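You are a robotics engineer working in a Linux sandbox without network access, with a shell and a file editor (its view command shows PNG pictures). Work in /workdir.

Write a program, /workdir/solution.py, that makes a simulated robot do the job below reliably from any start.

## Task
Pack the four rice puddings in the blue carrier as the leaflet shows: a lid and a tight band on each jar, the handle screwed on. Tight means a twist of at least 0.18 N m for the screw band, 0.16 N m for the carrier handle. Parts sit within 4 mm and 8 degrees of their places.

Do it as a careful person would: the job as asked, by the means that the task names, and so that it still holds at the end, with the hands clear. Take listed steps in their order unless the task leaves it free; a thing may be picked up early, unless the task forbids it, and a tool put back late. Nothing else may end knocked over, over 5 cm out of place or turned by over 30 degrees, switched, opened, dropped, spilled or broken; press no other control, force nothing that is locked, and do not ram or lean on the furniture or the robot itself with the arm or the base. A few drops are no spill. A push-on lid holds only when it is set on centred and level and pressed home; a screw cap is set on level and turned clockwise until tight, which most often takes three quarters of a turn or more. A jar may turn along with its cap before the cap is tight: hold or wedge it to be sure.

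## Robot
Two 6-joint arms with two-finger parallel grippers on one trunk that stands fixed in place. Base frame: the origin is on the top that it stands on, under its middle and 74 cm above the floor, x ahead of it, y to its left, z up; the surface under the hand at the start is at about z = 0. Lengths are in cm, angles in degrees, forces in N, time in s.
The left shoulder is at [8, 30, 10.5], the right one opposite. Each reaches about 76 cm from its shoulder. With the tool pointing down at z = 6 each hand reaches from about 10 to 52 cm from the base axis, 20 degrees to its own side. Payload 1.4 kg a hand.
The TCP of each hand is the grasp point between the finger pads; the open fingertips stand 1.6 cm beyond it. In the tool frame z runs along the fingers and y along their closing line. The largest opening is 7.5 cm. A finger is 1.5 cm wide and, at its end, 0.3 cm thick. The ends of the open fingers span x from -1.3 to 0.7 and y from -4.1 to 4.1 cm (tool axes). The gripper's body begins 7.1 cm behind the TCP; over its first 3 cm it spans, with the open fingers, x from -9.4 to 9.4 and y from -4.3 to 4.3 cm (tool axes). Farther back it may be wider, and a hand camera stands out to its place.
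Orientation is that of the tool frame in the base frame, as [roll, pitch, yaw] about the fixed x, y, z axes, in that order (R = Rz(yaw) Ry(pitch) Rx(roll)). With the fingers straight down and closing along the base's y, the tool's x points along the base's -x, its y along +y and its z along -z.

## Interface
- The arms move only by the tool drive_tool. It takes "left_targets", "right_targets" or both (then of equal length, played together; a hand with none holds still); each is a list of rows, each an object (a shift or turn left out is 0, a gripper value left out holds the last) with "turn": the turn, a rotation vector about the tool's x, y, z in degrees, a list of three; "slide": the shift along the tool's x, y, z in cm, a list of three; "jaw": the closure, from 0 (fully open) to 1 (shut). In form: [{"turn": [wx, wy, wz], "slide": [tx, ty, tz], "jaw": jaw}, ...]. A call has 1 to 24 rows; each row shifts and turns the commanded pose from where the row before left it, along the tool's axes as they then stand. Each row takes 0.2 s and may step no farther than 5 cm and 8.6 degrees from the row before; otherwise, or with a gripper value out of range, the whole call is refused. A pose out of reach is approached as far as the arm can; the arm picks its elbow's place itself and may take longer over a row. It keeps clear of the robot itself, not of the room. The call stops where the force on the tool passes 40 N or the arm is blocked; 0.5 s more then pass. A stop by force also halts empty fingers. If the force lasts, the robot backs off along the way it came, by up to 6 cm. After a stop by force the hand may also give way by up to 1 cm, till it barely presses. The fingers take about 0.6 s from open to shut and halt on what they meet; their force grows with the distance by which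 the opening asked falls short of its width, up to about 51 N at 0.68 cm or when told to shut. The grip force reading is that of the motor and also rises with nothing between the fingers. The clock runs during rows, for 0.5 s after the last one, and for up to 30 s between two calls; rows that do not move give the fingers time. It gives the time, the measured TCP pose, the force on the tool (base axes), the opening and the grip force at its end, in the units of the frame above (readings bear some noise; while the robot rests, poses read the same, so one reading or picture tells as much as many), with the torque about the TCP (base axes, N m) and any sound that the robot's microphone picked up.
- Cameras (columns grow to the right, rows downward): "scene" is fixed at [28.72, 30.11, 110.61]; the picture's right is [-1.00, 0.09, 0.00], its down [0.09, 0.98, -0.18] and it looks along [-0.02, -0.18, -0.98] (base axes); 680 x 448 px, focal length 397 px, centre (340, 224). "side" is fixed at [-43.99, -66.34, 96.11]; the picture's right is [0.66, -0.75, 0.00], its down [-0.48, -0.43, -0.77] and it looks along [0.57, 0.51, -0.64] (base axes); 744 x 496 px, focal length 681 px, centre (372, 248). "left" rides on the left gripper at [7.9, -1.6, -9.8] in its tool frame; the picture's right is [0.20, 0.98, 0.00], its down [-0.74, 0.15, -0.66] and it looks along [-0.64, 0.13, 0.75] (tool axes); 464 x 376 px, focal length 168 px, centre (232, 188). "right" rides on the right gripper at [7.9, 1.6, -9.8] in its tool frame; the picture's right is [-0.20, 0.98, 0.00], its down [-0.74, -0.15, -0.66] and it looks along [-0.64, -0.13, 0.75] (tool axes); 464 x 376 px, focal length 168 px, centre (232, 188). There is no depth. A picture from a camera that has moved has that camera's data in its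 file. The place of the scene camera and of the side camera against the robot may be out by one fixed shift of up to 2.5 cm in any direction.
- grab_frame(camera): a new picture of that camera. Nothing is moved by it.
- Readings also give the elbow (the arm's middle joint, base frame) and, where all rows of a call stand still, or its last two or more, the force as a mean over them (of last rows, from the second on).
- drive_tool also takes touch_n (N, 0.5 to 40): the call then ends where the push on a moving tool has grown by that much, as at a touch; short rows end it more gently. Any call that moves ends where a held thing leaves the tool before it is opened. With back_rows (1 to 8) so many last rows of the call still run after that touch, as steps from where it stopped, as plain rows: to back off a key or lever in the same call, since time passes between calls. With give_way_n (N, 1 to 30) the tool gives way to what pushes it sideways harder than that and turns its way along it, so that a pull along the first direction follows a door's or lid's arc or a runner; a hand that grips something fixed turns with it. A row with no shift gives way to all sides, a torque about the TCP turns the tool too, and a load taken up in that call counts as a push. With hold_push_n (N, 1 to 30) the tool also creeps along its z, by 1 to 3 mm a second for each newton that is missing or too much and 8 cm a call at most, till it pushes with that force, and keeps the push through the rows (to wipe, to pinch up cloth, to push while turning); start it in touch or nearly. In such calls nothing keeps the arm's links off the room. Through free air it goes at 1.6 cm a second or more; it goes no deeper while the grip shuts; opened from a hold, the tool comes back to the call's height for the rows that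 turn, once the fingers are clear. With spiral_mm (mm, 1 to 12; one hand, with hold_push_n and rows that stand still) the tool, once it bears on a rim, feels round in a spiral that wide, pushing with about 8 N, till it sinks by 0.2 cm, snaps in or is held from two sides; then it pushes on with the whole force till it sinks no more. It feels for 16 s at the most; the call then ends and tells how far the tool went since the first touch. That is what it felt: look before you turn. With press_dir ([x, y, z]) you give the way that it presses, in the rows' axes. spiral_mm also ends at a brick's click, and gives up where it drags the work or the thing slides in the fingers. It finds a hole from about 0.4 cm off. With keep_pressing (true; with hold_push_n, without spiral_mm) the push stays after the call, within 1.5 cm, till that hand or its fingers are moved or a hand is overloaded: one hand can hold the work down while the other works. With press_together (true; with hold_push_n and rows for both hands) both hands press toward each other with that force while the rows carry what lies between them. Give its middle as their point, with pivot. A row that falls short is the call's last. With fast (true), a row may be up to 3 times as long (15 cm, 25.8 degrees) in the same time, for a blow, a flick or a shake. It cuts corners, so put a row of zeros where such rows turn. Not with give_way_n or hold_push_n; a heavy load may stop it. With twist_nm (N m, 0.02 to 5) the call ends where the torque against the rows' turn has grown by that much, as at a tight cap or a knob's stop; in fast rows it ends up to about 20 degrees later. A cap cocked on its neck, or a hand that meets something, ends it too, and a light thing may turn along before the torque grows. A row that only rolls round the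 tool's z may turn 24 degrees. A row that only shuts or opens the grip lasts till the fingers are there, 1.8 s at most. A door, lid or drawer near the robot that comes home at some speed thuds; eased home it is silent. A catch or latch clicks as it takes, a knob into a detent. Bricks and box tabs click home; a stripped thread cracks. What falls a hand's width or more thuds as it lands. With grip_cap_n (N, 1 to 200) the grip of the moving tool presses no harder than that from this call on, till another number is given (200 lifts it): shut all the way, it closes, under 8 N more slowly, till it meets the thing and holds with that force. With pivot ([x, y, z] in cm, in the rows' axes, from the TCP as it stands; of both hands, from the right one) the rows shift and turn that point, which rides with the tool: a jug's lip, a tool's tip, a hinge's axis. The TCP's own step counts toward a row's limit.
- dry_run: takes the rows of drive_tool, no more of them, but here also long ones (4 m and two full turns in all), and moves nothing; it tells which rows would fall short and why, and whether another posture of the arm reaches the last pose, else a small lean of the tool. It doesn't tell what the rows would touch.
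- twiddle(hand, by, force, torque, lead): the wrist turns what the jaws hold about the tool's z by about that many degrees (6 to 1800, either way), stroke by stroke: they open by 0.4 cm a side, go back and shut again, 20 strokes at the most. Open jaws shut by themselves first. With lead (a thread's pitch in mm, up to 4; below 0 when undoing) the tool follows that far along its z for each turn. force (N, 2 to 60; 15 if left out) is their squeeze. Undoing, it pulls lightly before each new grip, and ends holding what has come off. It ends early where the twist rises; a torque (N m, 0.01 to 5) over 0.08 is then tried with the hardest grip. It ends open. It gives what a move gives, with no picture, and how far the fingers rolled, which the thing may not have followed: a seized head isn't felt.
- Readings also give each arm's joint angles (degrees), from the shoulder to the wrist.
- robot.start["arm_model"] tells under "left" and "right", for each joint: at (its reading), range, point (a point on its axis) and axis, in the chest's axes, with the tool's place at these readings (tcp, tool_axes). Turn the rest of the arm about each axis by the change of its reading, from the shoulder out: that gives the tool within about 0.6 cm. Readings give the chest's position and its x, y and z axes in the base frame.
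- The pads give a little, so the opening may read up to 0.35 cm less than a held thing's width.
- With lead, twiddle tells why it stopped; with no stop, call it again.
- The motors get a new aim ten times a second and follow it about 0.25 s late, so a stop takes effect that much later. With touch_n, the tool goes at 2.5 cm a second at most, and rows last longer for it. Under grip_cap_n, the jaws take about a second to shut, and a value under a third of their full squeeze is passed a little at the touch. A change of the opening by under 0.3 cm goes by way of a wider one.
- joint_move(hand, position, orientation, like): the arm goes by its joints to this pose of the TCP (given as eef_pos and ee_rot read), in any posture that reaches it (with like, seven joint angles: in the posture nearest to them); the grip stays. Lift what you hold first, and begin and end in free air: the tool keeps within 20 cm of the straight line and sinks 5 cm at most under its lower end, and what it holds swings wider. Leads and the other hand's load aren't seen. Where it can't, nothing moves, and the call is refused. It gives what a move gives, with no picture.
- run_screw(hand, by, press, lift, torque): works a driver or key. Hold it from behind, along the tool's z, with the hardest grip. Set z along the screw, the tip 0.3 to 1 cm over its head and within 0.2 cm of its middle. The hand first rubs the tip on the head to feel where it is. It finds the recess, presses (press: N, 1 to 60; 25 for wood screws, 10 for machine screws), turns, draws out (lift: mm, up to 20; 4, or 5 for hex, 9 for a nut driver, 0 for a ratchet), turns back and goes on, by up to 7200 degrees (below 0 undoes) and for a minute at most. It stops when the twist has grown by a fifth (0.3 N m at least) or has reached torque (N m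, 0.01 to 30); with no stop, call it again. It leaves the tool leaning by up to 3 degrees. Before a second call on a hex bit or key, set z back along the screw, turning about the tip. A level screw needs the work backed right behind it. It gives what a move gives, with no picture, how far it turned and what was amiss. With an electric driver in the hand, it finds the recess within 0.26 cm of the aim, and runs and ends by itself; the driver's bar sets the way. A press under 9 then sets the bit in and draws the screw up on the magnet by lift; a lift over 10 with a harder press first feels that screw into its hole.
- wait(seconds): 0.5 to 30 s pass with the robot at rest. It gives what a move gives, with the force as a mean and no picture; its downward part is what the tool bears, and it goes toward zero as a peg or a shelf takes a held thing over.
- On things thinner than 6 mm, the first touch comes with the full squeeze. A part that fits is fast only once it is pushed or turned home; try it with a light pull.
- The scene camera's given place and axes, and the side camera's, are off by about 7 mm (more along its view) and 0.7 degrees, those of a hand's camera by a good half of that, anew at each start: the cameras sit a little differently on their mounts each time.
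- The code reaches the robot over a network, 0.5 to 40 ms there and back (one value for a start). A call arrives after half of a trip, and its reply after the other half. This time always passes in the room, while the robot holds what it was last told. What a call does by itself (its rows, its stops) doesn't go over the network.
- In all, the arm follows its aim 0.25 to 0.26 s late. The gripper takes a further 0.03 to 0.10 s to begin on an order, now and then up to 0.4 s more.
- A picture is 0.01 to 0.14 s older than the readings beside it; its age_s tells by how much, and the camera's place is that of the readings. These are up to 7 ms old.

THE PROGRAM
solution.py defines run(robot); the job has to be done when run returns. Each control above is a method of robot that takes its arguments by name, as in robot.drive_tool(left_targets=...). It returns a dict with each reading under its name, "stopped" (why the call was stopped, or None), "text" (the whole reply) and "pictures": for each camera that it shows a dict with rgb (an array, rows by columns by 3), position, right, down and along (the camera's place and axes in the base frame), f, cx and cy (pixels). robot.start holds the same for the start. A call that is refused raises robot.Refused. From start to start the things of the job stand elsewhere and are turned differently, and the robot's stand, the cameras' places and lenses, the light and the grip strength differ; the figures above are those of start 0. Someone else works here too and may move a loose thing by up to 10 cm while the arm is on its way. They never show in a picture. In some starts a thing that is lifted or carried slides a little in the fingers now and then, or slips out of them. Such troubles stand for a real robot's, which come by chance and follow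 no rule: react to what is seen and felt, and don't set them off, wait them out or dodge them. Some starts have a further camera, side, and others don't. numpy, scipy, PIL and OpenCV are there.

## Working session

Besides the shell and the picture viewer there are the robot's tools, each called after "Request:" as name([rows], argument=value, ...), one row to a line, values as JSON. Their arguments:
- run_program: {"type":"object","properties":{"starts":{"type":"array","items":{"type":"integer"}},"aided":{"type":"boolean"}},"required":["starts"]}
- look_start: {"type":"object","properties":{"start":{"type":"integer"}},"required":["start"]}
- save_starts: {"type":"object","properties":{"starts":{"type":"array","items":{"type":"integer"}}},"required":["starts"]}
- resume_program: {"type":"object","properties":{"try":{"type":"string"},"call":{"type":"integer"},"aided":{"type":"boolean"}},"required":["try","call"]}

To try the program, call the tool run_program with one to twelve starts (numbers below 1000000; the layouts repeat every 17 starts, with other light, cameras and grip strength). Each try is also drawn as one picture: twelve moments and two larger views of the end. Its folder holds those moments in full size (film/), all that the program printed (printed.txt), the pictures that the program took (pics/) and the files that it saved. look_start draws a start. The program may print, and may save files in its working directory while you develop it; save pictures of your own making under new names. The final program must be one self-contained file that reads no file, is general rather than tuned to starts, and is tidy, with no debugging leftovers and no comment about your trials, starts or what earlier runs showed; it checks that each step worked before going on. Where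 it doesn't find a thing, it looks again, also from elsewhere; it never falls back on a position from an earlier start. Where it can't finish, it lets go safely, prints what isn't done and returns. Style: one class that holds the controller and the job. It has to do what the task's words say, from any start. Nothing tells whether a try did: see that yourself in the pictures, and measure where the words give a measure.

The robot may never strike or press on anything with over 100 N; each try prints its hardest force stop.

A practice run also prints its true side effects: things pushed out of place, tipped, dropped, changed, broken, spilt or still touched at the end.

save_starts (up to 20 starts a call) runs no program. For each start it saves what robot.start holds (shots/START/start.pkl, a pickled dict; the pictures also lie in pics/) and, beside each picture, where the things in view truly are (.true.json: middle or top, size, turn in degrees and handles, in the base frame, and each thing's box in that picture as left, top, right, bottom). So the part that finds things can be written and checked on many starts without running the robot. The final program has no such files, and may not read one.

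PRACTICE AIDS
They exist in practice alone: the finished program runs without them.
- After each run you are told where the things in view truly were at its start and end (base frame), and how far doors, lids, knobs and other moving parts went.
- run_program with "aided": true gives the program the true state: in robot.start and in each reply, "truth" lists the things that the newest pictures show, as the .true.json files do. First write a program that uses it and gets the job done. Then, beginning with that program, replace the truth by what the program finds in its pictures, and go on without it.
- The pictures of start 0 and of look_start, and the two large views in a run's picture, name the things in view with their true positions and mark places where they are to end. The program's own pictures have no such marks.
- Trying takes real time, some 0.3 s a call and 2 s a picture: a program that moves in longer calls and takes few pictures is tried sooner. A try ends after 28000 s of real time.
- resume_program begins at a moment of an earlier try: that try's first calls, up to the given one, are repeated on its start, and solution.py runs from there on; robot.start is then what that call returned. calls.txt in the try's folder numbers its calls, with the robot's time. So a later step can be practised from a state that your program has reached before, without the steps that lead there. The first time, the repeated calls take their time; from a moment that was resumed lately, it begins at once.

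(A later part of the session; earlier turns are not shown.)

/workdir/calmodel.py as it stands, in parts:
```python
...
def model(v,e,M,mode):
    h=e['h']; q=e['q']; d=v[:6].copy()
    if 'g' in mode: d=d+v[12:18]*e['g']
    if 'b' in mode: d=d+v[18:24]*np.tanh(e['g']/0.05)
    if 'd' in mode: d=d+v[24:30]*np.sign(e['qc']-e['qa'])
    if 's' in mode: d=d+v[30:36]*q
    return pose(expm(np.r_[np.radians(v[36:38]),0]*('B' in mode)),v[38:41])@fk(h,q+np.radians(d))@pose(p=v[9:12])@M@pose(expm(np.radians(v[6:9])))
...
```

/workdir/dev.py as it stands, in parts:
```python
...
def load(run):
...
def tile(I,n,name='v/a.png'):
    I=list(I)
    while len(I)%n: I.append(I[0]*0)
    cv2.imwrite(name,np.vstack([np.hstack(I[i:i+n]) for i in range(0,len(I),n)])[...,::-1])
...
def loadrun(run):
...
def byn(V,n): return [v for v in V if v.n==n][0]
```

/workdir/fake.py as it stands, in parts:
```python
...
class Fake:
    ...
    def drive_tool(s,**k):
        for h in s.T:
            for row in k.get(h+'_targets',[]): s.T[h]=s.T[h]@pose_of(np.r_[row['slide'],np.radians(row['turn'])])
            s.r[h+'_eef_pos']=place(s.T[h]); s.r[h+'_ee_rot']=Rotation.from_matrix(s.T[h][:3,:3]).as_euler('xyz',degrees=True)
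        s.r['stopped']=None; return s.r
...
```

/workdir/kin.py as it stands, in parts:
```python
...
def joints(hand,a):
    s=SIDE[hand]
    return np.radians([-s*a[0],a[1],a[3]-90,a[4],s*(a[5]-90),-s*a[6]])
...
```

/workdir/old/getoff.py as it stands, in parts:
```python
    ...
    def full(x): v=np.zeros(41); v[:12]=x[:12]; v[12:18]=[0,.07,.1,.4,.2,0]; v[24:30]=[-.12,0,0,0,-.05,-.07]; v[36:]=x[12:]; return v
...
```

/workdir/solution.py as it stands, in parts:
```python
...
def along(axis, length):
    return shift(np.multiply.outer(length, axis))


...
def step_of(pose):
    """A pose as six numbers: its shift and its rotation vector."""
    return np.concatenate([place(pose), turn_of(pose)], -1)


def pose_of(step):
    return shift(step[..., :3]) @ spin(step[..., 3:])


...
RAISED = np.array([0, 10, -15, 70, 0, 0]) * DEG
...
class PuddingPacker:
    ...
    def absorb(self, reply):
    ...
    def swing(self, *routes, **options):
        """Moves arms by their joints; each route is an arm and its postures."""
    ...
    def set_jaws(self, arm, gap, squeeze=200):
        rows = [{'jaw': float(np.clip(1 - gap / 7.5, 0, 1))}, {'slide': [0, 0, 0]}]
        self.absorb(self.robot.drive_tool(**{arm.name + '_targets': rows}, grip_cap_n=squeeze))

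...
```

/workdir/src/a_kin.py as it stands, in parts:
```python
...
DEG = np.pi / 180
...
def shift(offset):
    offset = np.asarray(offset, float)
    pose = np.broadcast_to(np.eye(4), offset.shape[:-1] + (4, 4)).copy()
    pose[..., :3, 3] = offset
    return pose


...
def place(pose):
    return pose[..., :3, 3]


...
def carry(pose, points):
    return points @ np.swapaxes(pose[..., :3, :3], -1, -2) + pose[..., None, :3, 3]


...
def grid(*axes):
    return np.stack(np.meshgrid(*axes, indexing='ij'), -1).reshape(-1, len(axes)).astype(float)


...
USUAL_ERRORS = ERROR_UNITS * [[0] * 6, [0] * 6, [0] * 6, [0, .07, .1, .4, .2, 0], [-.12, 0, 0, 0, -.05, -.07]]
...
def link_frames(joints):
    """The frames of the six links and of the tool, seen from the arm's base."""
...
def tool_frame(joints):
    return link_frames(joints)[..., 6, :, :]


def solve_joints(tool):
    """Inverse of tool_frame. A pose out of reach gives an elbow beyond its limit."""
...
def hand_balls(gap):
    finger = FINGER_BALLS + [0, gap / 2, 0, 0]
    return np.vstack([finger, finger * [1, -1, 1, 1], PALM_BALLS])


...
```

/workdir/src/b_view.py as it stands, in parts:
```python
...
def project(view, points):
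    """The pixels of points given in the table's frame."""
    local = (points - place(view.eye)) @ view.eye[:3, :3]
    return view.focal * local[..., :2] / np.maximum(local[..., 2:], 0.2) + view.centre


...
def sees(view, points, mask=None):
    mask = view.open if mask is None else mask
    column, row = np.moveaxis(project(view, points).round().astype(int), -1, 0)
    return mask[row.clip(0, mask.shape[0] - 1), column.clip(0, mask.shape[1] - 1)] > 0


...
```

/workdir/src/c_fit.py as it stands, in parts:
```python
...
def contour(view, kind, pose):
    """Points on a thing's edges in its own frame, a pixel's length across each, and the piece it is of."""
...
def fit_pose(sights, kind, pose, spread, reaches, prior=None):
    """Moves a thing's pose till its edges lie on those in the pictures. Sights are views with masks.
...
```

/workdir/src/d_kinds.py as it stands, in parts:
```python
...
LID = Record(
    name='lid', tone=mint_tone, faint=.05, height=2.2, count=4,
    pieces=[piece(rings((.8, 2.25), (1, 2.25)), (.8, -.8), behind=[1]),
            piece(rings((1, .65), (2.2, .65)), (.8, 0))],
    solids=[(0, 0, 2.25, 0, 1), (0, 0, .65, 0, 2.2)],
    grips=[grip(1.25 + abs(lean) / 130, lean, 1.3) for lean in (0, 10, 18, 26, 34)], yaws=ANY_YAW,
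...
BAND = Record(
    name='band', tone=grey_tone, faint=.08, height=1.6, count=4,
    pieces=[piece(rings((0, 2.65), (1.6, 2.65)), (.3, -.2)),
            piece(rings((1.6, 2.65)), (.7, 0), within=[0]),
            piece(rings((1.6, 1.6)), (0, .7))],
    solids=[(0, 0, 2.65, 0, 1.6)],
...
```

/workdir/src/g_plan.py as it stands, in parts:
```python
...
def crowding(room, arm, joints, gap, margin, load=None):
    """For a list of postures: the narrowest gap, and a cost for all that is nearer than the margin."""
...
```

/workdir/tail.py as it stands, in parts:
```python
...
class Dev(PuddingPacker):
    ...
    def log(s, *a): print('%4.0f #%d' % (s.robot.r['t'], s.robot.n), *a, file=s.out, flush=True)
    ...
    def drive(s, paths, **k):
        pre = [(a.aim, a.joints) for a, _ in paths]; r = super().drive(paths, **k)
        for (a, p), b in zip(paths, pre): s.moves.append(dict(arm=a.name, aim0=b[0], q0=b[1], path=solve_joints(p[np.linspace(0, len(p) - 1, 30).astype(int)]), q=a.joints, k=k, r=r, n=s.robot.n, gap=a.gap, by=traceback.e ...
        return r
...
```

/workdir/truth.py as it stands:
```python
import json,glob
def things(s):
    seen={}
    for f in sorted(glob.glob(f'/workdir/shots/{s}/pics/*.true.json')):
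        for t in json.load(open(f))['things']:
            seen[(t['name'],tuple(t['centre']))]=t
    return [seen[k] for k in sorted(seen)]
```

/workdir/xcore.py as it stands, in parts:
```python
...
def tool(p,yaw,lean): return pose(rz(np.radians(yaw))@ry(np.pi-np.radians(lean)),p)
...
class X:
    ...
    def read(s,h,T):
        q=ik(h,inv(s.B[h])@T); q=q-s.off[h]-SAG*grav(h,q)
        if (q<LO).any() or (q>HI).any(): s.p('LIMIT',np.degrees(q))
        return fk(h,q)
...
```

```bash
cd /workdir && cat > t11.py <<'E'
from dev import *
calls,moves=pickle.load(open(f'runs/{sys.argv[1]}/calls.pkl','rb'))
a,b=int(sys.argv[2]),int(sys.argv[3]); cmd={}
for m in moves:
    h=m['arm']; T=tool_frame(m['path'][-1]); R=tool_frame(m['q']); cmd[h]=cmd.get(h,m['aim0'])@inv(m['aim0'])@T if not m['r'] else R
    if a<=m['n']<=b: print(m['n'],h[0],m['by'][:9].ljust(9),'err',place(R)-place(T),'dq',(m['path'][-1]-m['path'][0])/DEG,'lag',(solve_joints(cmd[h])-m['q'])/DEG,'cmd-goal',place(cmd[h])-place(T),m['r'] or '')
E
python t11.py 011_start9 243 306
```

```text
244 r glide     err [-0.12  0.22  0.33] dq [ -1.2    2.03   8.25 -10.3    0.36  -1.32] lag [-0.73  0.13  0.35 -0.7   0.38 -0.97] cmd-goal [-0.06  0.05  0.15] 
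245 r glide     err [-0.09  0.04  0.09] dq [-0.41  0.26  0.27 -0.61  0.17 -0.6 ] lag [-0.59  0.33  0.05 -0.43  0.39 -0.63] cmd-goal [-0.   -0.06 -0.01] 
246 r glide     err [ 0.   -0.04 -0.07] dq [-0.14  0.22 -0.02 -0.17  0.09 -0.13] lag [-0.37  0.37 -0.28  0.11  0.36 -0.48] cmd-goal [ 0.04 -0.08 -0.05] 
248 r withdraw  err [-0.12 -0.01 -0.29] dq [-0.21 -1.35 -5.93  7.72  0.15 -0.3 ] lag [-0.5  -0.04 -0.57  0.22  0.43 -0.65] cmd-goal [ 0.05 -0.06 -0.01] 
249 r travel    err [ 0.1  -0.28 -0.34] dq [  41.98   76.44 -100.9    18.76   13.25  -31.3 ] lag [ 0.18  0.75 -2.72  1.74  0.32 -0.01] cmd-goal [-0.02 -0.03  0.26] 
251 r glide     err [ 0.08 -0.13  0.06] dq [ 0.12  3.94 -4.83  3.57  0.44 -0.31] lag [ 0.24  1.31 -3.31  2.14  0.25 -0.12] cmd-goal [-0.07  0.12  0.44] 
252 r glide     err [0.03 0.   0.19] dq [ 0.08  0.44 -0.77  0.49 -0.   -0.01] lag [ 0.18  0.15 -0.75  0.41  0.26 -0.16] cmd-goal [-0.11  0.18  0.4 ] 
253 r glide     err [-0.06  0.07  0.19] dq [ 0.01 -0.38  0.93 -0.64  0.   -0.03] lag [ 0.07 -0.   -0.23  0.07  0.24 -0.12] cmd-goal [-0.13  0.18  0.31] 
254 r glide     err [-0.02  0.1   0.11] dq [-0.05 -0.25  0.7  -0.47 -0.01  0.01] lag [ 0.03 -0.4   0.54 -0.34  0.27 -0.2 ] cmd-goal [-0.1   0.15  0.21] 
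255 r glide     err [ 0.13  0.19 -0.28] dq [-0.04 -1.5   5.32 -3.86  0.01 -0.03] lag [-0.   -0.98  0.81 -0.07  0.44 -0.13] cmd-goal [-0.09  0.1   0.15] 
256 r glide     err [0.09 0.2  0.06] dq [ 0.   -0.41  1.9  -1.49 -0.    0.  ] lag [-0.01 -0.79  1.22 -0.46  0.34 -0.14] cmd-goal [-0.09  0.1   0.15] 
257 r stroke    err [ 0.26  0.14 -0.03] dq [  2.25   8.01 -15.58  13.26 -15.48  39.9 ] lag [ 0.36  0.36 -1.18  1.46 -0.35  0.68] cmd-goal [-0.09  0.1   0.16] 
259 r withdraw  err [ 0.04 -0.02 -0.57] dq [-0.31 -2.76 -3.66  2.04  0.43 -0.45] lag [ 0.18  0.89 -3.41  2.05 -0.    0.09] cmd-goal [-0.09  0.09  0.16] 
261 r travel    err [-0.08  0.26  0.37] dq [  -8.34   -1.26    2.45    1.65   46.28 -102.  ] lag [-0.15 -0.59  0.98 -0.2   0.16 -0.39] cmd-goal [-0.11  0.09  0.44] 
263 r glide     err [-0.14  0.14  0.12] dq [-0.2   3.47  2.48 -1.61 -0.36 -0.41] lag [-0.12 -0.86  1.31 -0.68 -0.2   0.03] cmd-goal [-0.07 -0.02  0.25] 
264 r glide     err [ 0.01 -0.02 -0.16] dq [-0.06 -0.34  0.76 -0.51 -0.17  0.13] lag [-0.05 -0.87  0.87 -0.42  0.02  0.04] cmd-goal [ 0.   -0.09  0.19] 
265 r glide     err [ 0.01 -0.02 -0.23] dq [ 0.01 -0.19  0.19 -0.14  0.02  0.07] lag [-0.03 -0.6  -0.    0.13 -0.03  0.17] cmd-goal [-0.   -0.08  0.27] 
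266 r glide     err [-0.01 -0.02 -0.2 ] dq [ 0.02  0.04 -0.34  0.2  -0.01  0.1 ] lag [-0.03 -0.52 -0.36  0.31 -0.04  0.26] cmd-goal [-0.01 -0.06  0.39] 
267 r glide     err [ 0.   -0.04  0.05] dq [ 0.01  0.06 -0.35  0.19 -0.01  0.09] lag [-0.01 -0.66  0.27 -0.18 -0.01  0.31] cmd-goal [-0.01 -0.05  0.49] 
269 r stroke    err [-0.05 -0.23  0.91] dq [ 12.63  -1.33   3.31  -2.39 -61.78 124.31] lag [ 0.16  1.68 -2.16  1.16 -0.32  0.96] cmd-goal [-0.   -0.02  0.47] 
271 r follow    err [-0.15  0.04  0.26] dq [ -12.62    1.06   -2.47    1.77   61.79 -124.24] lag [-0.24 -0.2  -0.04 -0.    0.26 -0.28] cmd-goal [-0.01 -0.03  0.47] 
272 r glide     err [-0.11 -0.08 -0.16] dq [-0.11  0.21 -0.08  0.02  0.14 -0.26] lag [-0.23 -0.01 -1.02  0.45  0.4  -0.37] cmd-goal [ 0.07 -0.05  0.34] 
273 r glide     err [-0.06  0.   -0.09] dq [-0.05  0.2  -0.54  0.24  0.14 -0.17] lag [-0.29 -0.12 -0.83  0.44  0.5  -0.63] cmd-goal [ 0.12 -0.01  0.42] 
274 r glide     err [-0.01  0.01 -0.04] dq [-0.06  0.04 -0.16  0.1   0.12 -0.22] lag [-0.18  0.14 -1.41  0.82  0.13 -0.3 ] cmd-goal [ 0.15 -0.02  0.47] 
275 r glide     err [ 0.06 -0.01  0.04] dq [ 0.03  0.15 -0.36  0.24 -0.13  0.06] lag [-0.09  0.13 -1.28  0.8   0.04 -0.23] cmd-goal [ 0.15 -0.02  0.49] 
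276 r glide     err [0.09 0.01 0.07] dq [ 0.06  0.06 -0.11  0.1  -0.11  0.06] lag [-0.02 -0.11 -0.74  0.55 -0.07 -0.16] cmd-goal [ 0.12 -0.02  0.48] 
278 r stroke    err [-0.13 -0.13  0.5 ] dq [ 12.66  -1.73   4.07  -2.87 -61.79 123.84] lag [ 0.09  0.89 -1.39  0.62 -0.8   1.  ] cmd-goal [ 0.08 -0.03  0.44] 
280 r follow    err [-0.08 -0.08  0.14] dq [ -12.6     1.43   -3.18    2.35   61.68 -123.78] lag [-0.15 -1.45  2.21 -1.7   0.26 -0.36] cmd-goal [ 0.08 -0.03  0.44] 
281 r glide     err [-0.19 -0.15 -0.31] dq [-0.03 -0.67  1.49 -1.11  0.11 -0.06] lag [-0.21  0.23 -1.86  0.62  0.36 -0.46] cmd-goal [0.12 0.01 0.38] 
282 r glide     err [0.11 0.05 0.37] dq [-0.04  0.48 -1.23  0.57  0.11 -0.08] lag [-0.08 -0.19  0.02 -0.19  0.1  -0.13] cmd-goal [0.21 0.08 0.53] 
283 r glide     err [0.09 0.08 0.34] dq [ 0.04  0.01  0.37 -0.15 -0.08  0.12] lag [-0.05  0.04 -0.11 -0.   -0.06  0.13] cmd-goal [0.15 0.06 0.35] 
284 r glide     err [0.08 0.09 0.21] dq [ 0.03  0.11  0.13  0.02 -0.12  0.19] lag [-0.08  0.08 -0.12  0.18  0.   -0.05] cmd-goal [0.11 0.02 0.18] 
285 r glide     err [0.04 0.04 0.16] dq [ 0.    0.07  0.07  0.1  -0.03  0.  ] lag [-0.08  0.11 -0.05  0.13 -0.   -0.03] cmd-goal [ 0.07 -0.03  0.08] 
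287 r stroke    err [-0.03 -0.   -0.12] dq [ 12.61  -1.36   3.46  -2.45 -61.74 123.99] lag [ 0.18 -0.16  0.19 -0.03 -0.96  0.67] cmd-goal [ 0.05 -0.05  0.  ] 
289 r follow    err [ 0.02  0.   -0.14] dq [ -12.61    1.21   -2.75    2.03   61.73 -123.98] lag [-0.1  -1.73  3.07 -1.97  0.1   0.09] cmd-goal [ 0.05 -0.05  0.  ] 
290 r glide     err [-0.17  0.03 -0.44] dq [-0.01 -0.86  1.52 -1.    0.04  0.07] lag [-0.28 -1.05  0.93 -0.75  0.18 -0.04] cmd-goal [ 0.04 -0.05  0.07] 
291 r glide     err [ 0.11 -0.02 -0.14] dq [-0.1  -0.14 -0.2   0.05  0.06 -0.03] lag [-0.11 -1.06  1.11 -0.66  0.17  0.14] cmd-goal [ 0.12 -0.07  0.29] 
292 r glide     err [ 0.09  0.01 -0.14] dq [ 0.04 -0.07 -0.01  0.07  0.03  0.07] lag [-0.11 -1.15  1.14 -0.57  0.21  0.16] cmd-goal [ 0.06 -0.06  0.36] 
293 r glide     err [ 0.07  0.   -0.13] dq [ 0.02 -0.08  0.01  0.08  0.03  0.05] lag [-0.1  -1.12  0.94 -0.4   0.25  0.21] cmd-goal [ 0.02 -0.07  0.42] 
294 r glide     err [ 0.09  0.04 -0.01] dq [ 0.01 -0.02 -0.1   0.12  0.03  0.05] lag [-0.1  -1.07  0.97 -0.27  0.26  0.22] cmd-goal [-0.02 -0.07  0.49] 
296 r stroke    err [ 0.17 -0.52  0.15] dq [ 12.63  -1.14   2.85  -1.97 -61.76 124.25] lag [-0.  0.  0.  0.  0. -0.] cmd-goal [ 0.17 -0.52  0.15] stopped in row 12 (right hand): the torque grew by the amount asked; the commanded pose is now the measured one
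298 r follow    err [-0.11  0.18  0.5 ] dq [ -6.18  20.81 -38.29  36.87  29.98 -60.05] lag [-0.18  0.15  0.78 -0.32 -0.13 -0.46] cmd-goal [ 0. -0.  0.] 
299 r glide     err [-0.3  -0.03 -0.63] dq [-0.09  0.08  0.38 -0.16 -0.07 -0.23] lag [-0.25  0.91 -2.64  1.53 -0.17 -0.71] cmd-goal [ 0.05 -0.09 -0.25] 
300 r glide     err [0.   0.09 0.29] dq [-0.08  0.44 -1.56  0.87 -0.05 -0.24] lag [-0.17  0.88 -1.3   0.99 -0.28 -0.9 ] cmd-goal [ 0.2  -0.08  0.07] 
301 r glide     err [-0.02  0.02  0.09] dq [-0.    0.15 -0.    0.11 -0.08 -0.22] lag [-0.17  0.82 -1.28  0.85 -0.33 -0.55] cmd-goal [ 0.2  -0.12 -0.08] 
302 r glide     err [-0.02  0.02  0.1 ] dq [ 0.    0.04  0.01 -0.01 -0.06  0.07] lag [-0.16  0.84 -1.22  0.8  -0.39 -0.49] cmd-goal [ 0.21 -0.14 -0.12] 
303 r glide     err [ 0.    0.03 -0.03] dq [ 0.    0.03  0.04 -0.03 -0.06  0.07] lag [-0.15  0.96 -1.65  1.14 -0.46 -0.41] cmd-goal [ 0.22 -0.15 -0.17] 
305 r stroke    err [ 0.6  -0.47  0.17] dq [ 12.62  -1.12   2.77  -2.03 -61.83 124.21] lag [-0. -0.  0. -0.  0. -0.] cmd-goal [ 0.6  -0.47  0.17] stopped in row 3 (right hand): the torque grew by the amount asked; the commanded pose is now the measured one
```

```bash
cd /workdir && cat > exp6.py <<'E'

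def run(robot):
    j=Dev(robot); a=j.arms[1]; b=j.arms[0]; R=j.robot
    j.swing(*[(arm, [np.r_[arm.joints[0], RAISED[1:]]]) for arm in j.arms]); j.swing((b,[b.parked]))
    for q in ([30,33,-35,50,0,0],[30,0,10,55,0,0]):
        q=np.array(q)*DEG; T=tool_frame(q); j.swing((a,[q]),trust=0); j.log(place(T))
        def z(): return '%.2f'%(a.read[2,3]-T[2,3])
        def still(n):
            o=[z()]
            for i in range(n): j.absorb(R.drive_tool(right_targets=[{'slide':[0,0,0]}])); o.append(z())
            return ' '.join(o)
        def wait(n):
            o=[z()]
            for i in range(n): j.absorb(R.wait(seconds=.5)); o.append(z())
            return ' '.join(o)
        def to(h,pace=.1,**k): j.drive([(a,a.aim@pose_of(np.linspace(0,step_of(inv(a.aim)@along(Z,h)@T),100)))],pace=pace,trust=0,**k)
        j.log('still',still(8)); j.log('wait',wait(4))
        for h in (.1,.2,.3,.4,.5,.6,.5,.4,.3,.2,.1,0,-.1,-.2): to(h); j.log(h,still(2))
        for pace in (.5,.12,.04):
            for h in (3,0): to(h,pace); j.log('pace',pace,h,still(4))
        to(3,.3); to(0,.12,touch_n=14); j.log('touch',still(3))
        for g in (5,7,3): j.set_jaws(a,g,30); j.log('jaw',still(3))
    Q=[]
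    rng=np.random.default_rng(1); j.swing((a,[np.array([30,-20,20,70,0,0])*DEG]),trust=0)
    n=0
    while n<500:
        q=rng.uniform([10,-70,20,30,-50,-110],[50,25,80,85,50,110])*DEG; T=tool_frame(q)
        if not 1<T[2,3]+10.5<14 or not 6<norm(T[:2,3])<19 or T[2,2]>-.5: continue
        n+=1; P=np.concatenate([[a.aim],tool_frame(np.linspace(solve_joints(a.aim),q,7)[1:])])
        r=R.dry_run(right_targets=[{'slide':s[:3].tolist(),'turn':(s[3:]/DEG).tolist()} for s in step_of(inv(P[:-1])@P[1:])]); Q.append((q,r['text']))
    pickle.dump(Q,open('dry.pkl','wb')); print(list(r))
E
cat src/*.py tail.py exp6.py > solution.py
```

```text
(no output)
```

Request:
run_program(starts=[9,10], aided=true)

```text
start 9: the program ran to its end; ended at 192 s after 707 calls; force stops 0; side effects: none; picture: runs/012_start9/film.png
truly, at the start (base frame, cm): jar carrier middle [34.4, 5.4, 2.0], turned -86.0 degrees; pudding jar middle [47.5, 44.3, 4.3], turned -101.0 degrees; pudding jar lid middle [47.4, -12.7, 2.1], turned -54.0 degrees; pudding jar middle [38.4, 49.4, 4.3], turned 70.0 degrees; pudding jar lid middle [17.4, -9.4, 1.1], turned -145.0 degrees; pudding jar middle [22.4, 29.4, 4.3], turned 84.0 degrees; pudding jar lid middle [38.7, -10.2, 2.1], turned 24.0 degrees; pudding jar middle [42.0, 24.1, 4.3], turned -19.0 degrees; pudding jar lid middle [17.2, -1.9, 1.1], turned 5.0 degrees; screw band middle [15.6, -21.9, 0.8], turned 58.0 degrees; screw band middle [37.5, -23.5, 1.8], turned 75.0 degrees; screw band middle [24.0, -29.0, 1.8], turned 64.0 degrees; screw band middle [46.4, -30.8, 1.8], turned -64.0 degrees; carrier handle middle [49.9, -4.8, 6.1], turned -98.0 degrees; pudding board middle [35.5, 37.0, 0.5], turned -90.0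 degrees; lid board middle [35.5, -21.0, 1.0], turned -90.0 degrees
truly, at the end (base frame, cm): jar carrier middle [34.4, 5.4, 2.0], turned -86.0 degrees; pudding jar middle [47.5, 44.3, 4.3], turned -101.0 degrees; pudding jar lid middle [47.4, -12.7, 2.1], turned -54.0 degrees; pudding jar middle [38.4, 49.4, 4.3], turned 70.0 degrees; pudding jar lid middle [17.4, -9.4, 1.1], turned -145.0 degrees; pudding jar middle [22.4, 29.4, 4.3], turned 84.0 degrees; pudding jar lid middle [38.7, -10.2, 2.1], turned 24.0 degrees; pudding jar middle [42.0, 24.1, 4.3], turned -19.0 degrees; pudding jar lid middle [17.2, -1.9, 1.1], turned 5.0 degrees; screw band middle [15.6, -21.9, 0.8], turned 58.0 degrees; screw band middle [37.5, -23.5, 1.8], turned 75.0 degrees; screw band middle [24.0, -29.0, 1.8], turned 64.0 degrees; screw band middle [46.4, -30.8, 1.8], turned -64.0 degrees; carrier handle middle [49.9, -4.8, 6.1], turned -98.0 degrees; lid board middle [35.5, -21.0, 1.0], turned -90.0 degrees; pudding board middle [35.5, 37.0, 0.5], turned -90.0 degrees
['stopped', 'text', 'right hand would fall short', 'truth', 'pictures']

start 10: the program ran to its end; ended at 216 s after 707 calls; force stops 0; side effects: none; picture: runs/012_start10/film.png
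truly, at the start (base frame, cm): jar carrier middle [35.2, 6.1, 2.0], turned -83.0 degrees; pudding jar middle [36.7, 27.4, 4.3], turned 161.0 degrees; pudding jar lid middle [54.8, -27.4, 1.1], turned 149.0 degrees; pudding jar middle [28.7, 45.3, 4.3], turned -107.0 degrees; pudding jar lid middle [43.5, -13.2, 2.1], turned -55.0 degrees; pudding jar middle [17.8, 9.8, 3.3], turned 73.0 degrees; pudding jar lid middle [25.6, -17.1, 2.1], turned -69.0 degrees; pudding jar middle [26.5, 30.7, 4.3], turned 47.0 degrees; pudding jar lid middle [18.5, -24.9, 1.1], turned 82.0 degrees; screw band middle [29.3, -36.6, 1.8], turned -85.0 degrees; screw band middle [46.1, -21.5, 1.8], turned 8.0 degrees; screw band middle [43.1, -33.2, 1.8], turned 78.0 degrees; screw band middle [17.4, -14.9, 0.8], turned -148.0 degrees; carrier handle middle [33.5, -43.1, 6.1], turned -155.0 degrees; lid board middle [35.5, -26.0, 1.0], turned -90.0 degrees; pudding board middle [35.7, 34.1, 0.5], turned -84.0 degrees
truly, at the end (base frame, cm): jar carrier middle [35.2, 6.1, 2.0], turned -83.0 degrees; pudding jar middle [36.7, 27.4, 4.3], turned 161.0 degrees; pudding jar lid middle [54.8, -27.4, 1.1], turned 149.0 degrees; pudding jar middle [28.7, 45.3, 4.3], turned -107.0 degrees; pudding jar lid middle [43.5, -13.2, 2.1], turned -55.0 degrees; pudding jar middle [17.8, 9.8, 3.3], turned 73.0 degrees; pudding jar lid middle [25.6, -17.1, 2.1], turned -69.0 degrees; pudding jar middle [26.5, 30.7, 4.3], turned 47.0 degrees; pudding jar lid middle [18.5, -24.9, 1.1], turned 82.0 degrees; screw band middle [29.3, -36.6, 1.8], turned -85.0 degrees; screw band middle [46.1, -21.5, 1.8], turned 8.0 degrees; screw band middle [43.1, -33.2, 1.8], turned 78.0 degrees; screw band middle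 [17.4, -14.9, 0.8], turned -148.0 degrees; carrier handle middle [33.5, -43.1, 6.1], turned -155.0 degrees; lid board middle [35.5, -26.0, 1.0], turned -90.0 degrees; pudding board middle [35.7, 34.1, 0.5], turned -84.0 degrees
['stopped', 'text', 'right hand would fall short', 'truth', 'pictures']
```

```bash
cd /workdir && paste <(cut -d'#' -f2 runs/012_start9/log.txt | cut -d' ' -f2-) <(cut -d'#' -f2 runs/012_start10/log.txt| cut -d' ' -f2-); python - <<'E'
import pickle,re,collections
Q=pickle.load(open('runs/012_start9/dry.pkl','rb'))
for t,c in collections.Counter(re.sub(r'[\d.]+','#',t) for q,t in Q).most_common(5): print(c,t[:500])
E
```

```text
[46.3  26.73  8.19]	[46.3  26.73  8.19]
still -0.06 -0.06 -0.06 -0.06 -0.06 -0.06 -0.06 -0.06 -0.05	still 0.25 0.23 0.23 0.23 0.23 0.23 0.23 0.22 0.22
wait -0.05 -0.05 -0.05 -0.05 -0.05	wait 0.22 0.22 0.22 0.22 0.22
0.1 0.07 0.07 0.07	0.1 0.23 0.23 0.23
0.2 0.30 0.29 0.29	0.2 0.27 0.27 0.27
0.3 0.48 0.48 0.48	0.3 0.37 0.37 0.38
0.4 0.58 0.58 0.58	0.4 0.59 0.59 0.59
0.5 0.59 0.59 0.59	0.5 0.62 0.69 0.69
0.6 0.73 0.74 0.74	0.6 0.69 0.69 0.70
0.5 0.70 0.70 0.70	0.5 0.70 0.70 0.70
0.4 0.55 0.55 0.55	0.4 0.69 0.69 0.69
0.3 0.30 0.29 0.29	0.3 0.28 0.28 0.28
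0.2 0.23 0.22 0.22	0.2 0.14 0.14 0.13
0.1 -0.05 -0.04 -0.04	0.1 0.05 0.05 0.05
0 -0.31 -0.32 -0.32	0 -0.16 -0.17 -0.17
-0.1 -0.32 -0.32 -0.32	-0.1 -0.39 -0.38 -0.38
-0.2 -0.31 -0.31 -0.31	-0.2 -0.52 -0.51 -0.51
pace 0.5 3 3.19 3.14 3.14 3.14 3.14	pace 0.5 3 3.15 3.20 3.20 3.20 3.20
pace 0.5 0 -0.41 -0.42 -0.42 -0.42 -0.42	pace 0.5 0 -0.49 -0.49 -0.49 -0.49 -0.49
pace 0.12 3 3.17 3.17 3.17 3.17 3.17	pace 0.12 3 3.16 3.16 3.16 3.16 3.16
pace 0.12 0 -0.36 -0.36 -0.35 -0.35 -0.35	pace 0.12 0 -0.30 -0.28 -0.28 -0.28 -0.28
pace 0.04 3 3.12 3.12 3.12 3.12 3.12	pace 0.04 3 3.19 3.19 3.19 3.18 3.18
pace 0.04 0 -0.30 -0.30 -0.29 -0.29 -0.29	pace 0.04 0 -0.25 -0.25 -0.25 -0.25 -0.25
touch -0.24 -0.24 -0.24 -0.24	touch -0.33 -0.30 -0.30 -0.30
jaw -0.06 -0.05 -0.05 -0.05	jaw -0.26 -0.26 -0.26 -0.26
jaw -0.08 -0.07 -0.07 -0.07	jaw -0.26 -0.26 -0.26 -0.26
jaw 0.09 0.09 0.09 0.13	jaw -0.16 -0.16 -0.16 -0.16
[28.87 16.67  4.42]	[28.87 16.67  4.42]
still -0.18 -0.17 -0.18 -0.18 -0.19 -0.19 -0.19 -0.19 -0.19	still 0.04 0.04 0.04 0.04 0.03 0.03 0.03 0.03 0.03
wait -0.19 -0.19 -0.19 -0.20 -0.20	wait 0.03 0.02 0.02 0.02 0.02
0.1 -0.23 -0.23 -0.23	0.1 -0.01 -0.01 -0.01
0.2 -0.16 -0.16 -0.16	0.2 -0.03 -0.03 -0.03
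0.3 -0.18 -0.17 -0.17	0.3 0.12 0.12 0.13
0.4 0.02 0.02 0.02	0.4 0.23 0.23 0.24
0.5 0.20 0.20 0.21	0.5 0.29 0.29 0.29
0.6 0.36 0.36 0.36	0.6 0.32 0.33 0.33
0.5 0.41 0.41 0.41	0.5 0.33 0.33 0.33
0.4 0.41 0.41 0.41	0.4 0.34 0.33 0.33
0.3 0.24 0.24 0.23	0.3 0.26 0.26 0.26
0.2 0.24 0.24 0.24	0.2 0.18 0.18 0.18
0.1 0.22 0.22 0.22	0.1 0.10 0.10 0.10
0 0.03 0.03 0.03	0 -0.12 -0.12 -0.12
-0.1 0.02 0.02 0.02	-0.1 -0.13 -0.13 -0.13
-0.2 0.00 0.00 0.00	-0.2 -0.21 -0.21 -0.21
pace 0.5 3 3.01 3.01 3.01 3.01 3.01	pace 0.5 3 3.01 3.01 3.01 3.01 3.01
pace 0.5 0 -0.19 -0.19 -0.19 -0.19 -0.19	pace 0.5 0 -0.01 -0.01 -0.01 -0.01 -0.01
pace 0.12 3 3.07 3.07 3.08 3.08 3.08	pace 0.12 3 3.00 2.98 2.98 2.99 2.99
pace 0.12 0 0.04 0.03 0.03 0.03 0.03	pace 0.12 0 0.02 0.02 0.02 0.02 0.02
pace 0.04 3 2.99 2.99 3.00 3.00 3.00	pace 0.04 3 2.99 2.99 2.99 2.99 3.00
pace 0.04 0 0.04 0.04 0.04 0.04 0.04	pace 0.04 0 -0.02 -0.02 -0.02 -0.02 -0.02
touch 0.00 -0.01 -0.01 -0.01	touch -0.01 -0.01 -0.01 -0.02
jaw 0.03 0.03 0.03 0.03	jaw 0.01 0.01 0.01 0.00
jaw 0.07 0.08 0.08 0.08	jaw -0.02 -0.02 -0.02 -0.01
jaw 0.08 0.08 0.08 0.08	jaw 0.01 0.01 0.01 0.01
232 every row is in reach
41 right hand would fall short: row #, #, # (row #: the arm would meet the robot's body; short by # cm and # degrees; no clear posture reaches the last pose from here)
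36 right hand would fall short: row #, # (row #: the arm would meet the robot's body; short by # cm and # degrees; no clear posture reaches the last pose from here)
30 right hand would fall short: row #, #, #, # (row #: the arm would meet the robot's body; short by # cm and # degrees; no clear posture reaches the last pose from here)
26 right hand would fall short: row # (row #: the arm would meet the robot's body; short by # cm and # degrees; no clear posture reaches the last pose from here; it does with the tool turned by [-#, #, -#] degrees about the base axes)
```

```bash
cd /workdir
cat > t12.py <<'E'
from dev import *
import re
Q=pickle.load(open('runs/012_start9/dry.pkl','rb')); q0=np.array([30,-20,20,70,0,0])*DEG
J=[];L=[]
for q,t in Q:
    m=re.search(r'short: row ([\d, ]+)',t); bad=[int(x) for x in re.findall(r'\d+',m.group(1))] if m else []
    if m and 'body' not in t: print(t[:150]); continue
    for i,x in enumerate(np.linspace(q0,q,7)[1:]):
        if not bad or i+1<=bad[0]: J.append(x); L.append(i+1 in bad)
J=np.array(J);L=np.array(L); T=along(Z,10.5)@tool_frame(J); print(len(L),L.sum())
from scipy.optimize import differential_evolution
def seg(p,h): return np.hypot(np.hypot(p[...,0],p[...,1]),(p[...,2]-h).clip(0))
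def clear(x):
    return np.stack([seg(carry(T,x[None,0:3])[:,0],x[3])-x[4], seg(carry(T,np.array([[x[5],x[6],x[7]],[x[5],-x[6],x[7]]])),x[3]).min(1)-x[8],seg(carry(T,np.array([[0,x[9],0],[0,-x[9],0]])),x[3]).min(1)-x[10]],1)
def loss(x): return np.log1p(np.exp(np.clip(np.where(L,1,-1)*clear(x).min(1)/.1,-30,12))).sum()
r=differential_evolution(loss,[(5,11),(0,3),(-14,-8),(3,16),(4,12),(-5,2),(0,7),(-10,-2),(3,12),(0,5),(3,10)],seed=0,maxiter=400,popsize=15,tol=1e-4); c=clear(r.x); print(r.x,r.fun,((c.min(1)<0)!=L).sum(),np.bincount(c.argmin(1)[L]))
E
time python t12.py | sort | uniq -c | sort -rn | cut -c1-200 | tail -12
```

```text
      1 [ 8.12  1.82 -9.14 10.3   7.98 -3.89  0.   -6.53 11.61  3.91  6.65] 628.3293302313655 112 [137  87  44]
      1 2655 268
real	0m21.244s
user	0m20.946s
sys	0m0.103s
```

```bash
cd /workdir && cat > t12.py <<'E'
from dev import *
import re
Q=pickle.load(open('runs/012_start9/dry.pkl','rb')); q0=np.array([30,-20,20,70,0,0])*DEG
J=[];L=[]
for q,t in Q:
    m=re.search(r'short: row ([\d, ]+)',t); bad=[int(x) for x in re.findall(r'\d+',m.group(1))] if m else []
    for i,x in enumerate(np.linspace(q0,q,7)[1:]):
        if not bad or i+1<=bad[0]: J.append(x); L.append(i+1 in bad)
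J=np.array(J);L=np.array(L); T=along(Z,10.5)@tool_frame(J); print(len(L),L.sum())
P=grid(np.arange(-10,11,1.),np.arange(-7,8,1.),np.arange(-22,3,1.)); W=carry(T,P).astype(np.float32)
left=L.copy()
for it in range(6):
    best=[]
    for h in (0,3,6,8,10.5,13):
      for c in (0,2):
        r=np.hypot(W[...,0]-c,W[...,1]); d=np.hypot(r,(W[...,2]-h).clip(0)); R=np.sort(d[~L],0)[1]; n=(d[left]<R).sum(0); i=n.argmax(); best.append((n[i],h,c,P[i].tolist(),R[i],d[:,i]<R[i]))
    b=max(best,key=lambda b:b[0]); left&=~b[5]; print(b[:5],left.sum())
print((J[left]/DEG).round()[:10],place(T[left])[:10])
print([t for q,t in Q if 'short' in t][:3])
E
python t12.py
```

```text
2655 268
(np.int64(72), 13, 0, [7.0, 2.0, -11.0], np.float32(6.8702617)) 196
(np.int64(61), 10.5, 0, [-3.0, -1.0, -6.0], np.float32(10.336387)) 135
(np.int64(19), 10.5, 2, [9.0, 1.0, -11.0], np.float32(6.7152643)) 116
(np.int64(17), 6, 0, [-1.0, -4.0, -4.0], np.float32(8.655998)) 99
(np.int64(16), 13, 0, [-7.0, 0.0, -10.0], np.float32(10.113554)) 83
(np.int64(14), 10.5, 2, [9.0, 1.0, -4.0], np.float32(2.7046108)) 69
[[ 24. -41.  46.  74.  19.  -3.]
 [ 24. -15.  44.  77. -17.  -2.]
 [ 42.   4.  49.  68.  15.  11.]
 [ 16. -51.  58.  69. -26.  60.]
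 [ 36. -34.  44.  68.  15. -11.]
 [ 36. -22.  47.  78. -18. -14.]
 [ 42.   8.  48.  70.  16.  58.]
 [ 42. -10.  48.  80. -18.  15.]
 [ 39. -12.  47.  74.   7.   2.]
 [ 26. -12.  41.  80. -16.   8.]] [[ 7.05  8.73 10.81]
 [10.29 -0.99  8.09]
 [ 2.59  9.01  3.23]
 [11.03 -0.94  6.47]
 [ 8.55 10.69  9.93]
 [ 9.75 -0.5   8.7 ]
 [ 1.53 12.19  3.  ]
 [ 6.75  0.56  7.27]
 [ 4.76  6.86  6.02]
 [10.13  0.3   8.96]]
["right hand would fall short: row 6 (row 6: the arm would meet the robot's body; short by 0.6 cm and 4.0 degrees; no clear posture reaches the last pose from here; it does with the tool turned by [-8.0, 12.0, 3.0] degrees about the base axes)", "right hand would fall short: row 3, 4, 5, 6 (row 3: the arm would meet the robot's body; short by 0.4 cm and 1.0 degrees; no clear posture reaches the last pose from here)", "right hand would fall short: row 4, 5, 6 (row 4: the arm would meet the robot's body; short by 1.2 cm and 4.0 degrees; no clear posture reaches the last pose from here; it does with the tool turned by [-18.0, 20.0, 13.0] degrees about the base axes)"]
```

```bash
cd /workdir && python - <<'E'
s=open('t12.py').read().split('P=grid')[0]
s+='''
F=along(Z,10.5)@link_frames(J)
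P=grid(np.arange(-10,11,1.),np.arange(-7,8,1.),np.arange(-22,3,1.)); W=carry(T,P).astype(np.float32); U=carry(inv(F[:,1])@T,P).astype(np.float32)
if __name__=='__main__':
  left=L.copy(); C={}
  for h in (0,4,7,10.5): C['base',h]=np.hypot(np.hypot(W[...,0],W[...,1]),(W[...,2]-h).clip(0))
  for h in (0,4,8): C['upper',h]=np.hypot(np.hypot(U[...,0],U[...,1]),(h-U[...,2]).clip(0))
  for it in range(6):
    best=[]
    for k,d in C.items():
        R=np.sort(d[~L],0)[1]; n=(d[left]<R).sum(0); i=n.argmax(); best.append((n[i],k,P[i].tolist(),R[i],d[:,i]<R[i]))
    b=max(best,key=lambda b:b[0]); left&=~b[4]; print(b[:4],left.sum())
  print((J[left]/DEG).round()[:6],place(T[left])[:6])
'''
open('t12.py','w').write(s)
E
python t12.py
```

```text
2655 268
(np.int64(70), ('upper', 0), [8.0, 2.0, -11.0], np.float32(5.34987)) 198
(np.int64(64), ('base', 10.5), [-3.0, -1.0, -6.0], np.float32(10.336387)) 134
(np.int64(34), ('base', 10.5), [9.0, 2.0, -11.0], np.float32(7.474864)) 100
(np.int64(22), ('upper', 0), [-6.0, 0.0, -7.0], np.float32(9.257453)) 78
(np.int64(16), ('base', 7), [-1.0, -4.0, -4.0], np.float32(8.339368)) 62
(np.int64(11), ('upper', 0), [9.0, 1.0, -11.0], np.float32(4.551735)) 51
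[[ 14. -10.  43.  70.  15. -15.]
 [ 35. -39.  44.  73. -16.  14.]
 [ 22. -18.  51.  77.  25. -53.]
 [ 18. -28.  47.  57.   8.  -0.]
 [ 42.   4.  49.  68.  15.  11.]
 [ 16. -51.  58.  69. -26.  60.]] [[10.7   6.12  6.01]
 [11.12  3.38 10.73]
 [ 4.82  6.07  5.7 ]
 [14.97  7.31  7.44]
 [ 2.59  9.01  3.23]
 [11.03 -0.94  6.47]]
```

```bash
cd /workdir && cat > t13.py <<'E'
from t12 import *
from scipy.optimize import minimize
B=hand_balls(7.5); B=np.delete(B,-2,0); r=B[:,3]
W=carry(inv(F[:,0])@T,B[:,:3]); U=carry(inv(F[:,1])@T,B[:,:3])
def box(p,c,h):
    d=abs(p-c)-h; return norm(d.clip(0),axis=-1)+d.max(-1).clip(None,0)
def clear(x):
    rr=r+x[0]*(r==2.2)+x[1]*(r==1.4)+x[2]*(r==3.2)+x[3]*(r==1.75)+x[13]*(r==1.6)
    return np.stack([(box(U,[x[4],0,13],[x[5],x[6],11])-rr).min(1),(box(U,[0,0,x[7]],[x[8],x[9],x[10]])-rr).min(1),(np.hypot((np.hypot(W[...,0],W[...,1])-3).clip(0),(W[...,2]-x[11]).clip(0))+3-x[12]-rr).min(1)],1)-1
def loss(x,s): return np.log1p(np.exp(np.clip(np.where(L,1,-1)*clear(x).min(1)/s,-30,15))).sum()
x=np.array([0,0,0,0,0,2,2.5,1,3,3.5,4,0,4,0.])
for s in (.5,.25,.15): x=minimize(loss,x,args=(s,),method='Powell',options=dict(xtol=1e-2,ftol=1e-3)).x
c=clear(x); m=c.min(1); print(x,((m<0)!=L).sum(),np.bincount(c.argmin(1)[L]),np.percentile(m[L],[50,90,97,100]),np.percentile(m[~L],[0,.5,2,5]))
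a=Record(base=along(Z,10.5),errors=0*USUAL_ERRORS)
for R in (4.5,5,5.5):
    room=Record(poses=[a.base],sizes=[(0,0,R,-11,5)],clutter=np.full((2,2,2),9.)); m=crowding(room,a,J,7.5,1)[0]; print(R,np.percentile(m[L],[50,90,97,100]),np.percentile(m[~L],[0,.5,2,5,10,20]))
print(crowding(room,a,np.array([[33,-35,62,55,14,-48]])*DEG,7,1))
E
time python t13.py
```

```text
2655 268
[ 0.05  0.79 -4.85 -2.47 -1.53  2.65  1.95  1.66  2.37  1.58  2.78  0.97  4.24 -2.27] 71 [ 35 119 114] [-0.85  0.15  1.36  3.02] [-1.26 -0.35  0.1   0.71]
4.5 [-2.29 -0.46  0.5   2.19] [-4.23 -2.99 -1.98 -1.21 -0.61  0.38]
5 [-2.54 -0.93  0.08  1.69] [-4.35 -3.13 -2.24 -1.52 -0.79  0.21]
5.5 [-2.87 -1.26 -0.36  1.19] [-4.66 -3.38 -2.63 -1.75 -1.08 -0.05]
(array([-0.71]), array([2.99]))
real	0m33.120s
user	0m27.440s
sys	0m5.328s
```

```bash
cd /workdir && cat > t13.py <<'E'
from t12 import *
from scipy.optimize import minimize
B=hand_balls(7.5); B=np.delete(B,-2,0); r=B[:,3]
M0=inv(F[:,0])@T; M1=inv(F[:,1])@T
def parts(x):
    b=B.copy(); b[-1]=x[:4]; W=carry(M0,b[:,:3]); U=carry(M1,b[:,:3])
    return np.stack([np.hypot(norm(W[...,:2]-[x[4],0],axis=-1),(W[...,2]-x[5]).clip(0))-x[6],np.hypot(norm(U[...,:2]-[x[7],0],axis=-1),(-U[...,2]).clip(0))-x[8],norm(U-[x[9],0,x[10]],axis=-1)-x[11]],1)-b[:,3]-1
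def loss(x,s): return np.log1p(np.exp(np.clip(np.where(L,1,-1)*parts(x).min((1,2))/s,-30,15))).sum()
x=np.array([8.5,1.7,-10.5,2.2,0,0,4,0,2.5,0,3,4.])
for s in (.5,.25): x=minimize(loss,x,args=(s,),method='BFGS',options=dict(maxiter=40,eps=1e-2)).x
p=parts(x); c=p.min(2); m=c.min(1); print(x,((m<0)!=L).sum(),np.bincount(c.argmin(1)[L]),np.percentile(m[L],[50,90,97,100]),np.percentile(m[~L],[0,.5,2,5]))
for i in np.flatnonzero(L&(m>1)): print((J[i]/DEG).round(),m[i].round(1))
print(np.unique(p.min(1).argmin(1)[(m<-.2)&~L],return_counts=True))
E
time python t13.py
```

```text
2655 268
[10.07  2.07 -9.95  2.41  7.15 -1.69 -1.35 -5.63  5.27 -5.01  1.56  6.12] 82 [ 34  42 192] [-0.74  0.25  0.94  2.51] [-1.26 -0.49  0.06  0.59]
[ 44. -11.  73.  38.  44.  76.] 2.5
[21. -8. 60. 63. 38. 24.] 1.7
[ 48. -22.  64.  48.  24.  55.] 1.7
[ 36.  -2.  49.  76.  28. -74.] 2.1
[ 45. -26.  52.  72.   1.  26.] 1.5
[36. -9. 46. 75. 12. 57.] 1.4
[ 49. -24.  46.  81.  -5.  22.] 1.3
[42.  6. 47. 68. 17. 45.] 1.2
(array([15, 16, 17, 32, 33, 34, 35, 53]), array([3, 4, 9, 1, 1, 1, 2, 7]))
real	0m45.648s
user	0m36.946s
sys	0m8.060s
```

```bash
cd /workdir; cat >> dev.py <<'E'
def big(v,k,P,w=80,n=400,over=True,norm_=97):
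    c=carry(P,np.array([[0,0,k.height/2]])); u=project(v,c)[0].round()
    im=cv2.getRectSubPix(v.image,(w,w),tuple(u-.5)).astype(float); im=(255*np.clip(im/np.percentile(im,norm_),0,1)**.8).astype(np.uint8)
    im=cv2.resize(im,(n,n),interpolation=cv2.INTER_CUBIC); p=carry(P,contour(v,k,P)[0]); p=p[sees(v,p)]
    for x in project(v,p) if over else (): cv2.circle(im,tuple(((x-u+w/2+.5)*n/w-.5).round().astype(int).tolist()),1,(255,0,0),-1)
    return im[::-1,::-1]
E
python - <<'E'
from dev import *
import truth
for s in range(17): print(s,[(t['name'][-4:],t['centre'],t['tilt']) for t in truth.things(s) if t['name'][-3:] in('lid','and') and t['tilt']>1],end=' ')
print({t['name']:t['size'] for t in truth.things(10)})
I=[]
A,V=loadrun('011_start10')
for n,k,g in((245,LID,0),(251,LID,3),(259,LID,0),(235,LID,3),(279,BAND,0),(285,BAND,4),(297,BAND,0),(270,LID,2)):
    v=byn(V,n); P=v.tool@inv(k.grips[g].pose) if g else shift(place(min([t for t in v.things if t.kind is k],key=lambda t:norm(place(t.pose)-place(v.tool))).pose))
    f=fit_pose([(v,v.open)],k,P,(.4,.1,.3,2,6,4) if g else (.5,.5,.05,.1,.1,1),(5,3,2,1.2,1)); I.append(big(v,k,f.pose,90 if g else 70,380))
tile(I,4)
E
```

```text
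0 [(' lid', [20.6, -6.1, 1.8], 28)] 1 [('band', [38.9, -12.2, 1.6], 18)] 2 [] 3 [] 4 [(' lid', [28.8, -30.9, 1.3], 7), ('band', [20.7, -1.9, 1.3], 12)] 5 [] 6 [('band', [42.9, -50.7, 1.3], 12)] 7 [(' lid', [42.7, -20.0, 1.7], 28), ('band', [19.1, -13.4, 1.3], 12)] 8 [(' lid', [38.3, -2.0, 1.7], 28), ('band', [22.4, -30.6, 1.4], 14)] 9 [] 10 [] 11 [] 12 [('band', [44.2, -40.8, 1.4], 13)] 13 [('band', [20.4, -43.6, 1.5], 16)] 14 [(' lid', [27.3, -21.7, 1.7], 23), (' lid', [36.7, -21.1, 1.3], 7)] 15 [(' lid', [31.3, -0.9, 1.3], 6)] 16 [] {'carrier handle': [3.6, 3.6, 12.2], 'jar carrier': [19.0, 19.0, 4.0], 'lid board': [26.0, 28.0, 2.0], 'pudding board': [26.0, 28.0, 1.0], 'pudding jar': [5.2, 5.2, 6.6], 'pudding jar lid': [4.5, 4.5, 2.2], 'screw band': [5.3, 5.3, 1.6]}
```

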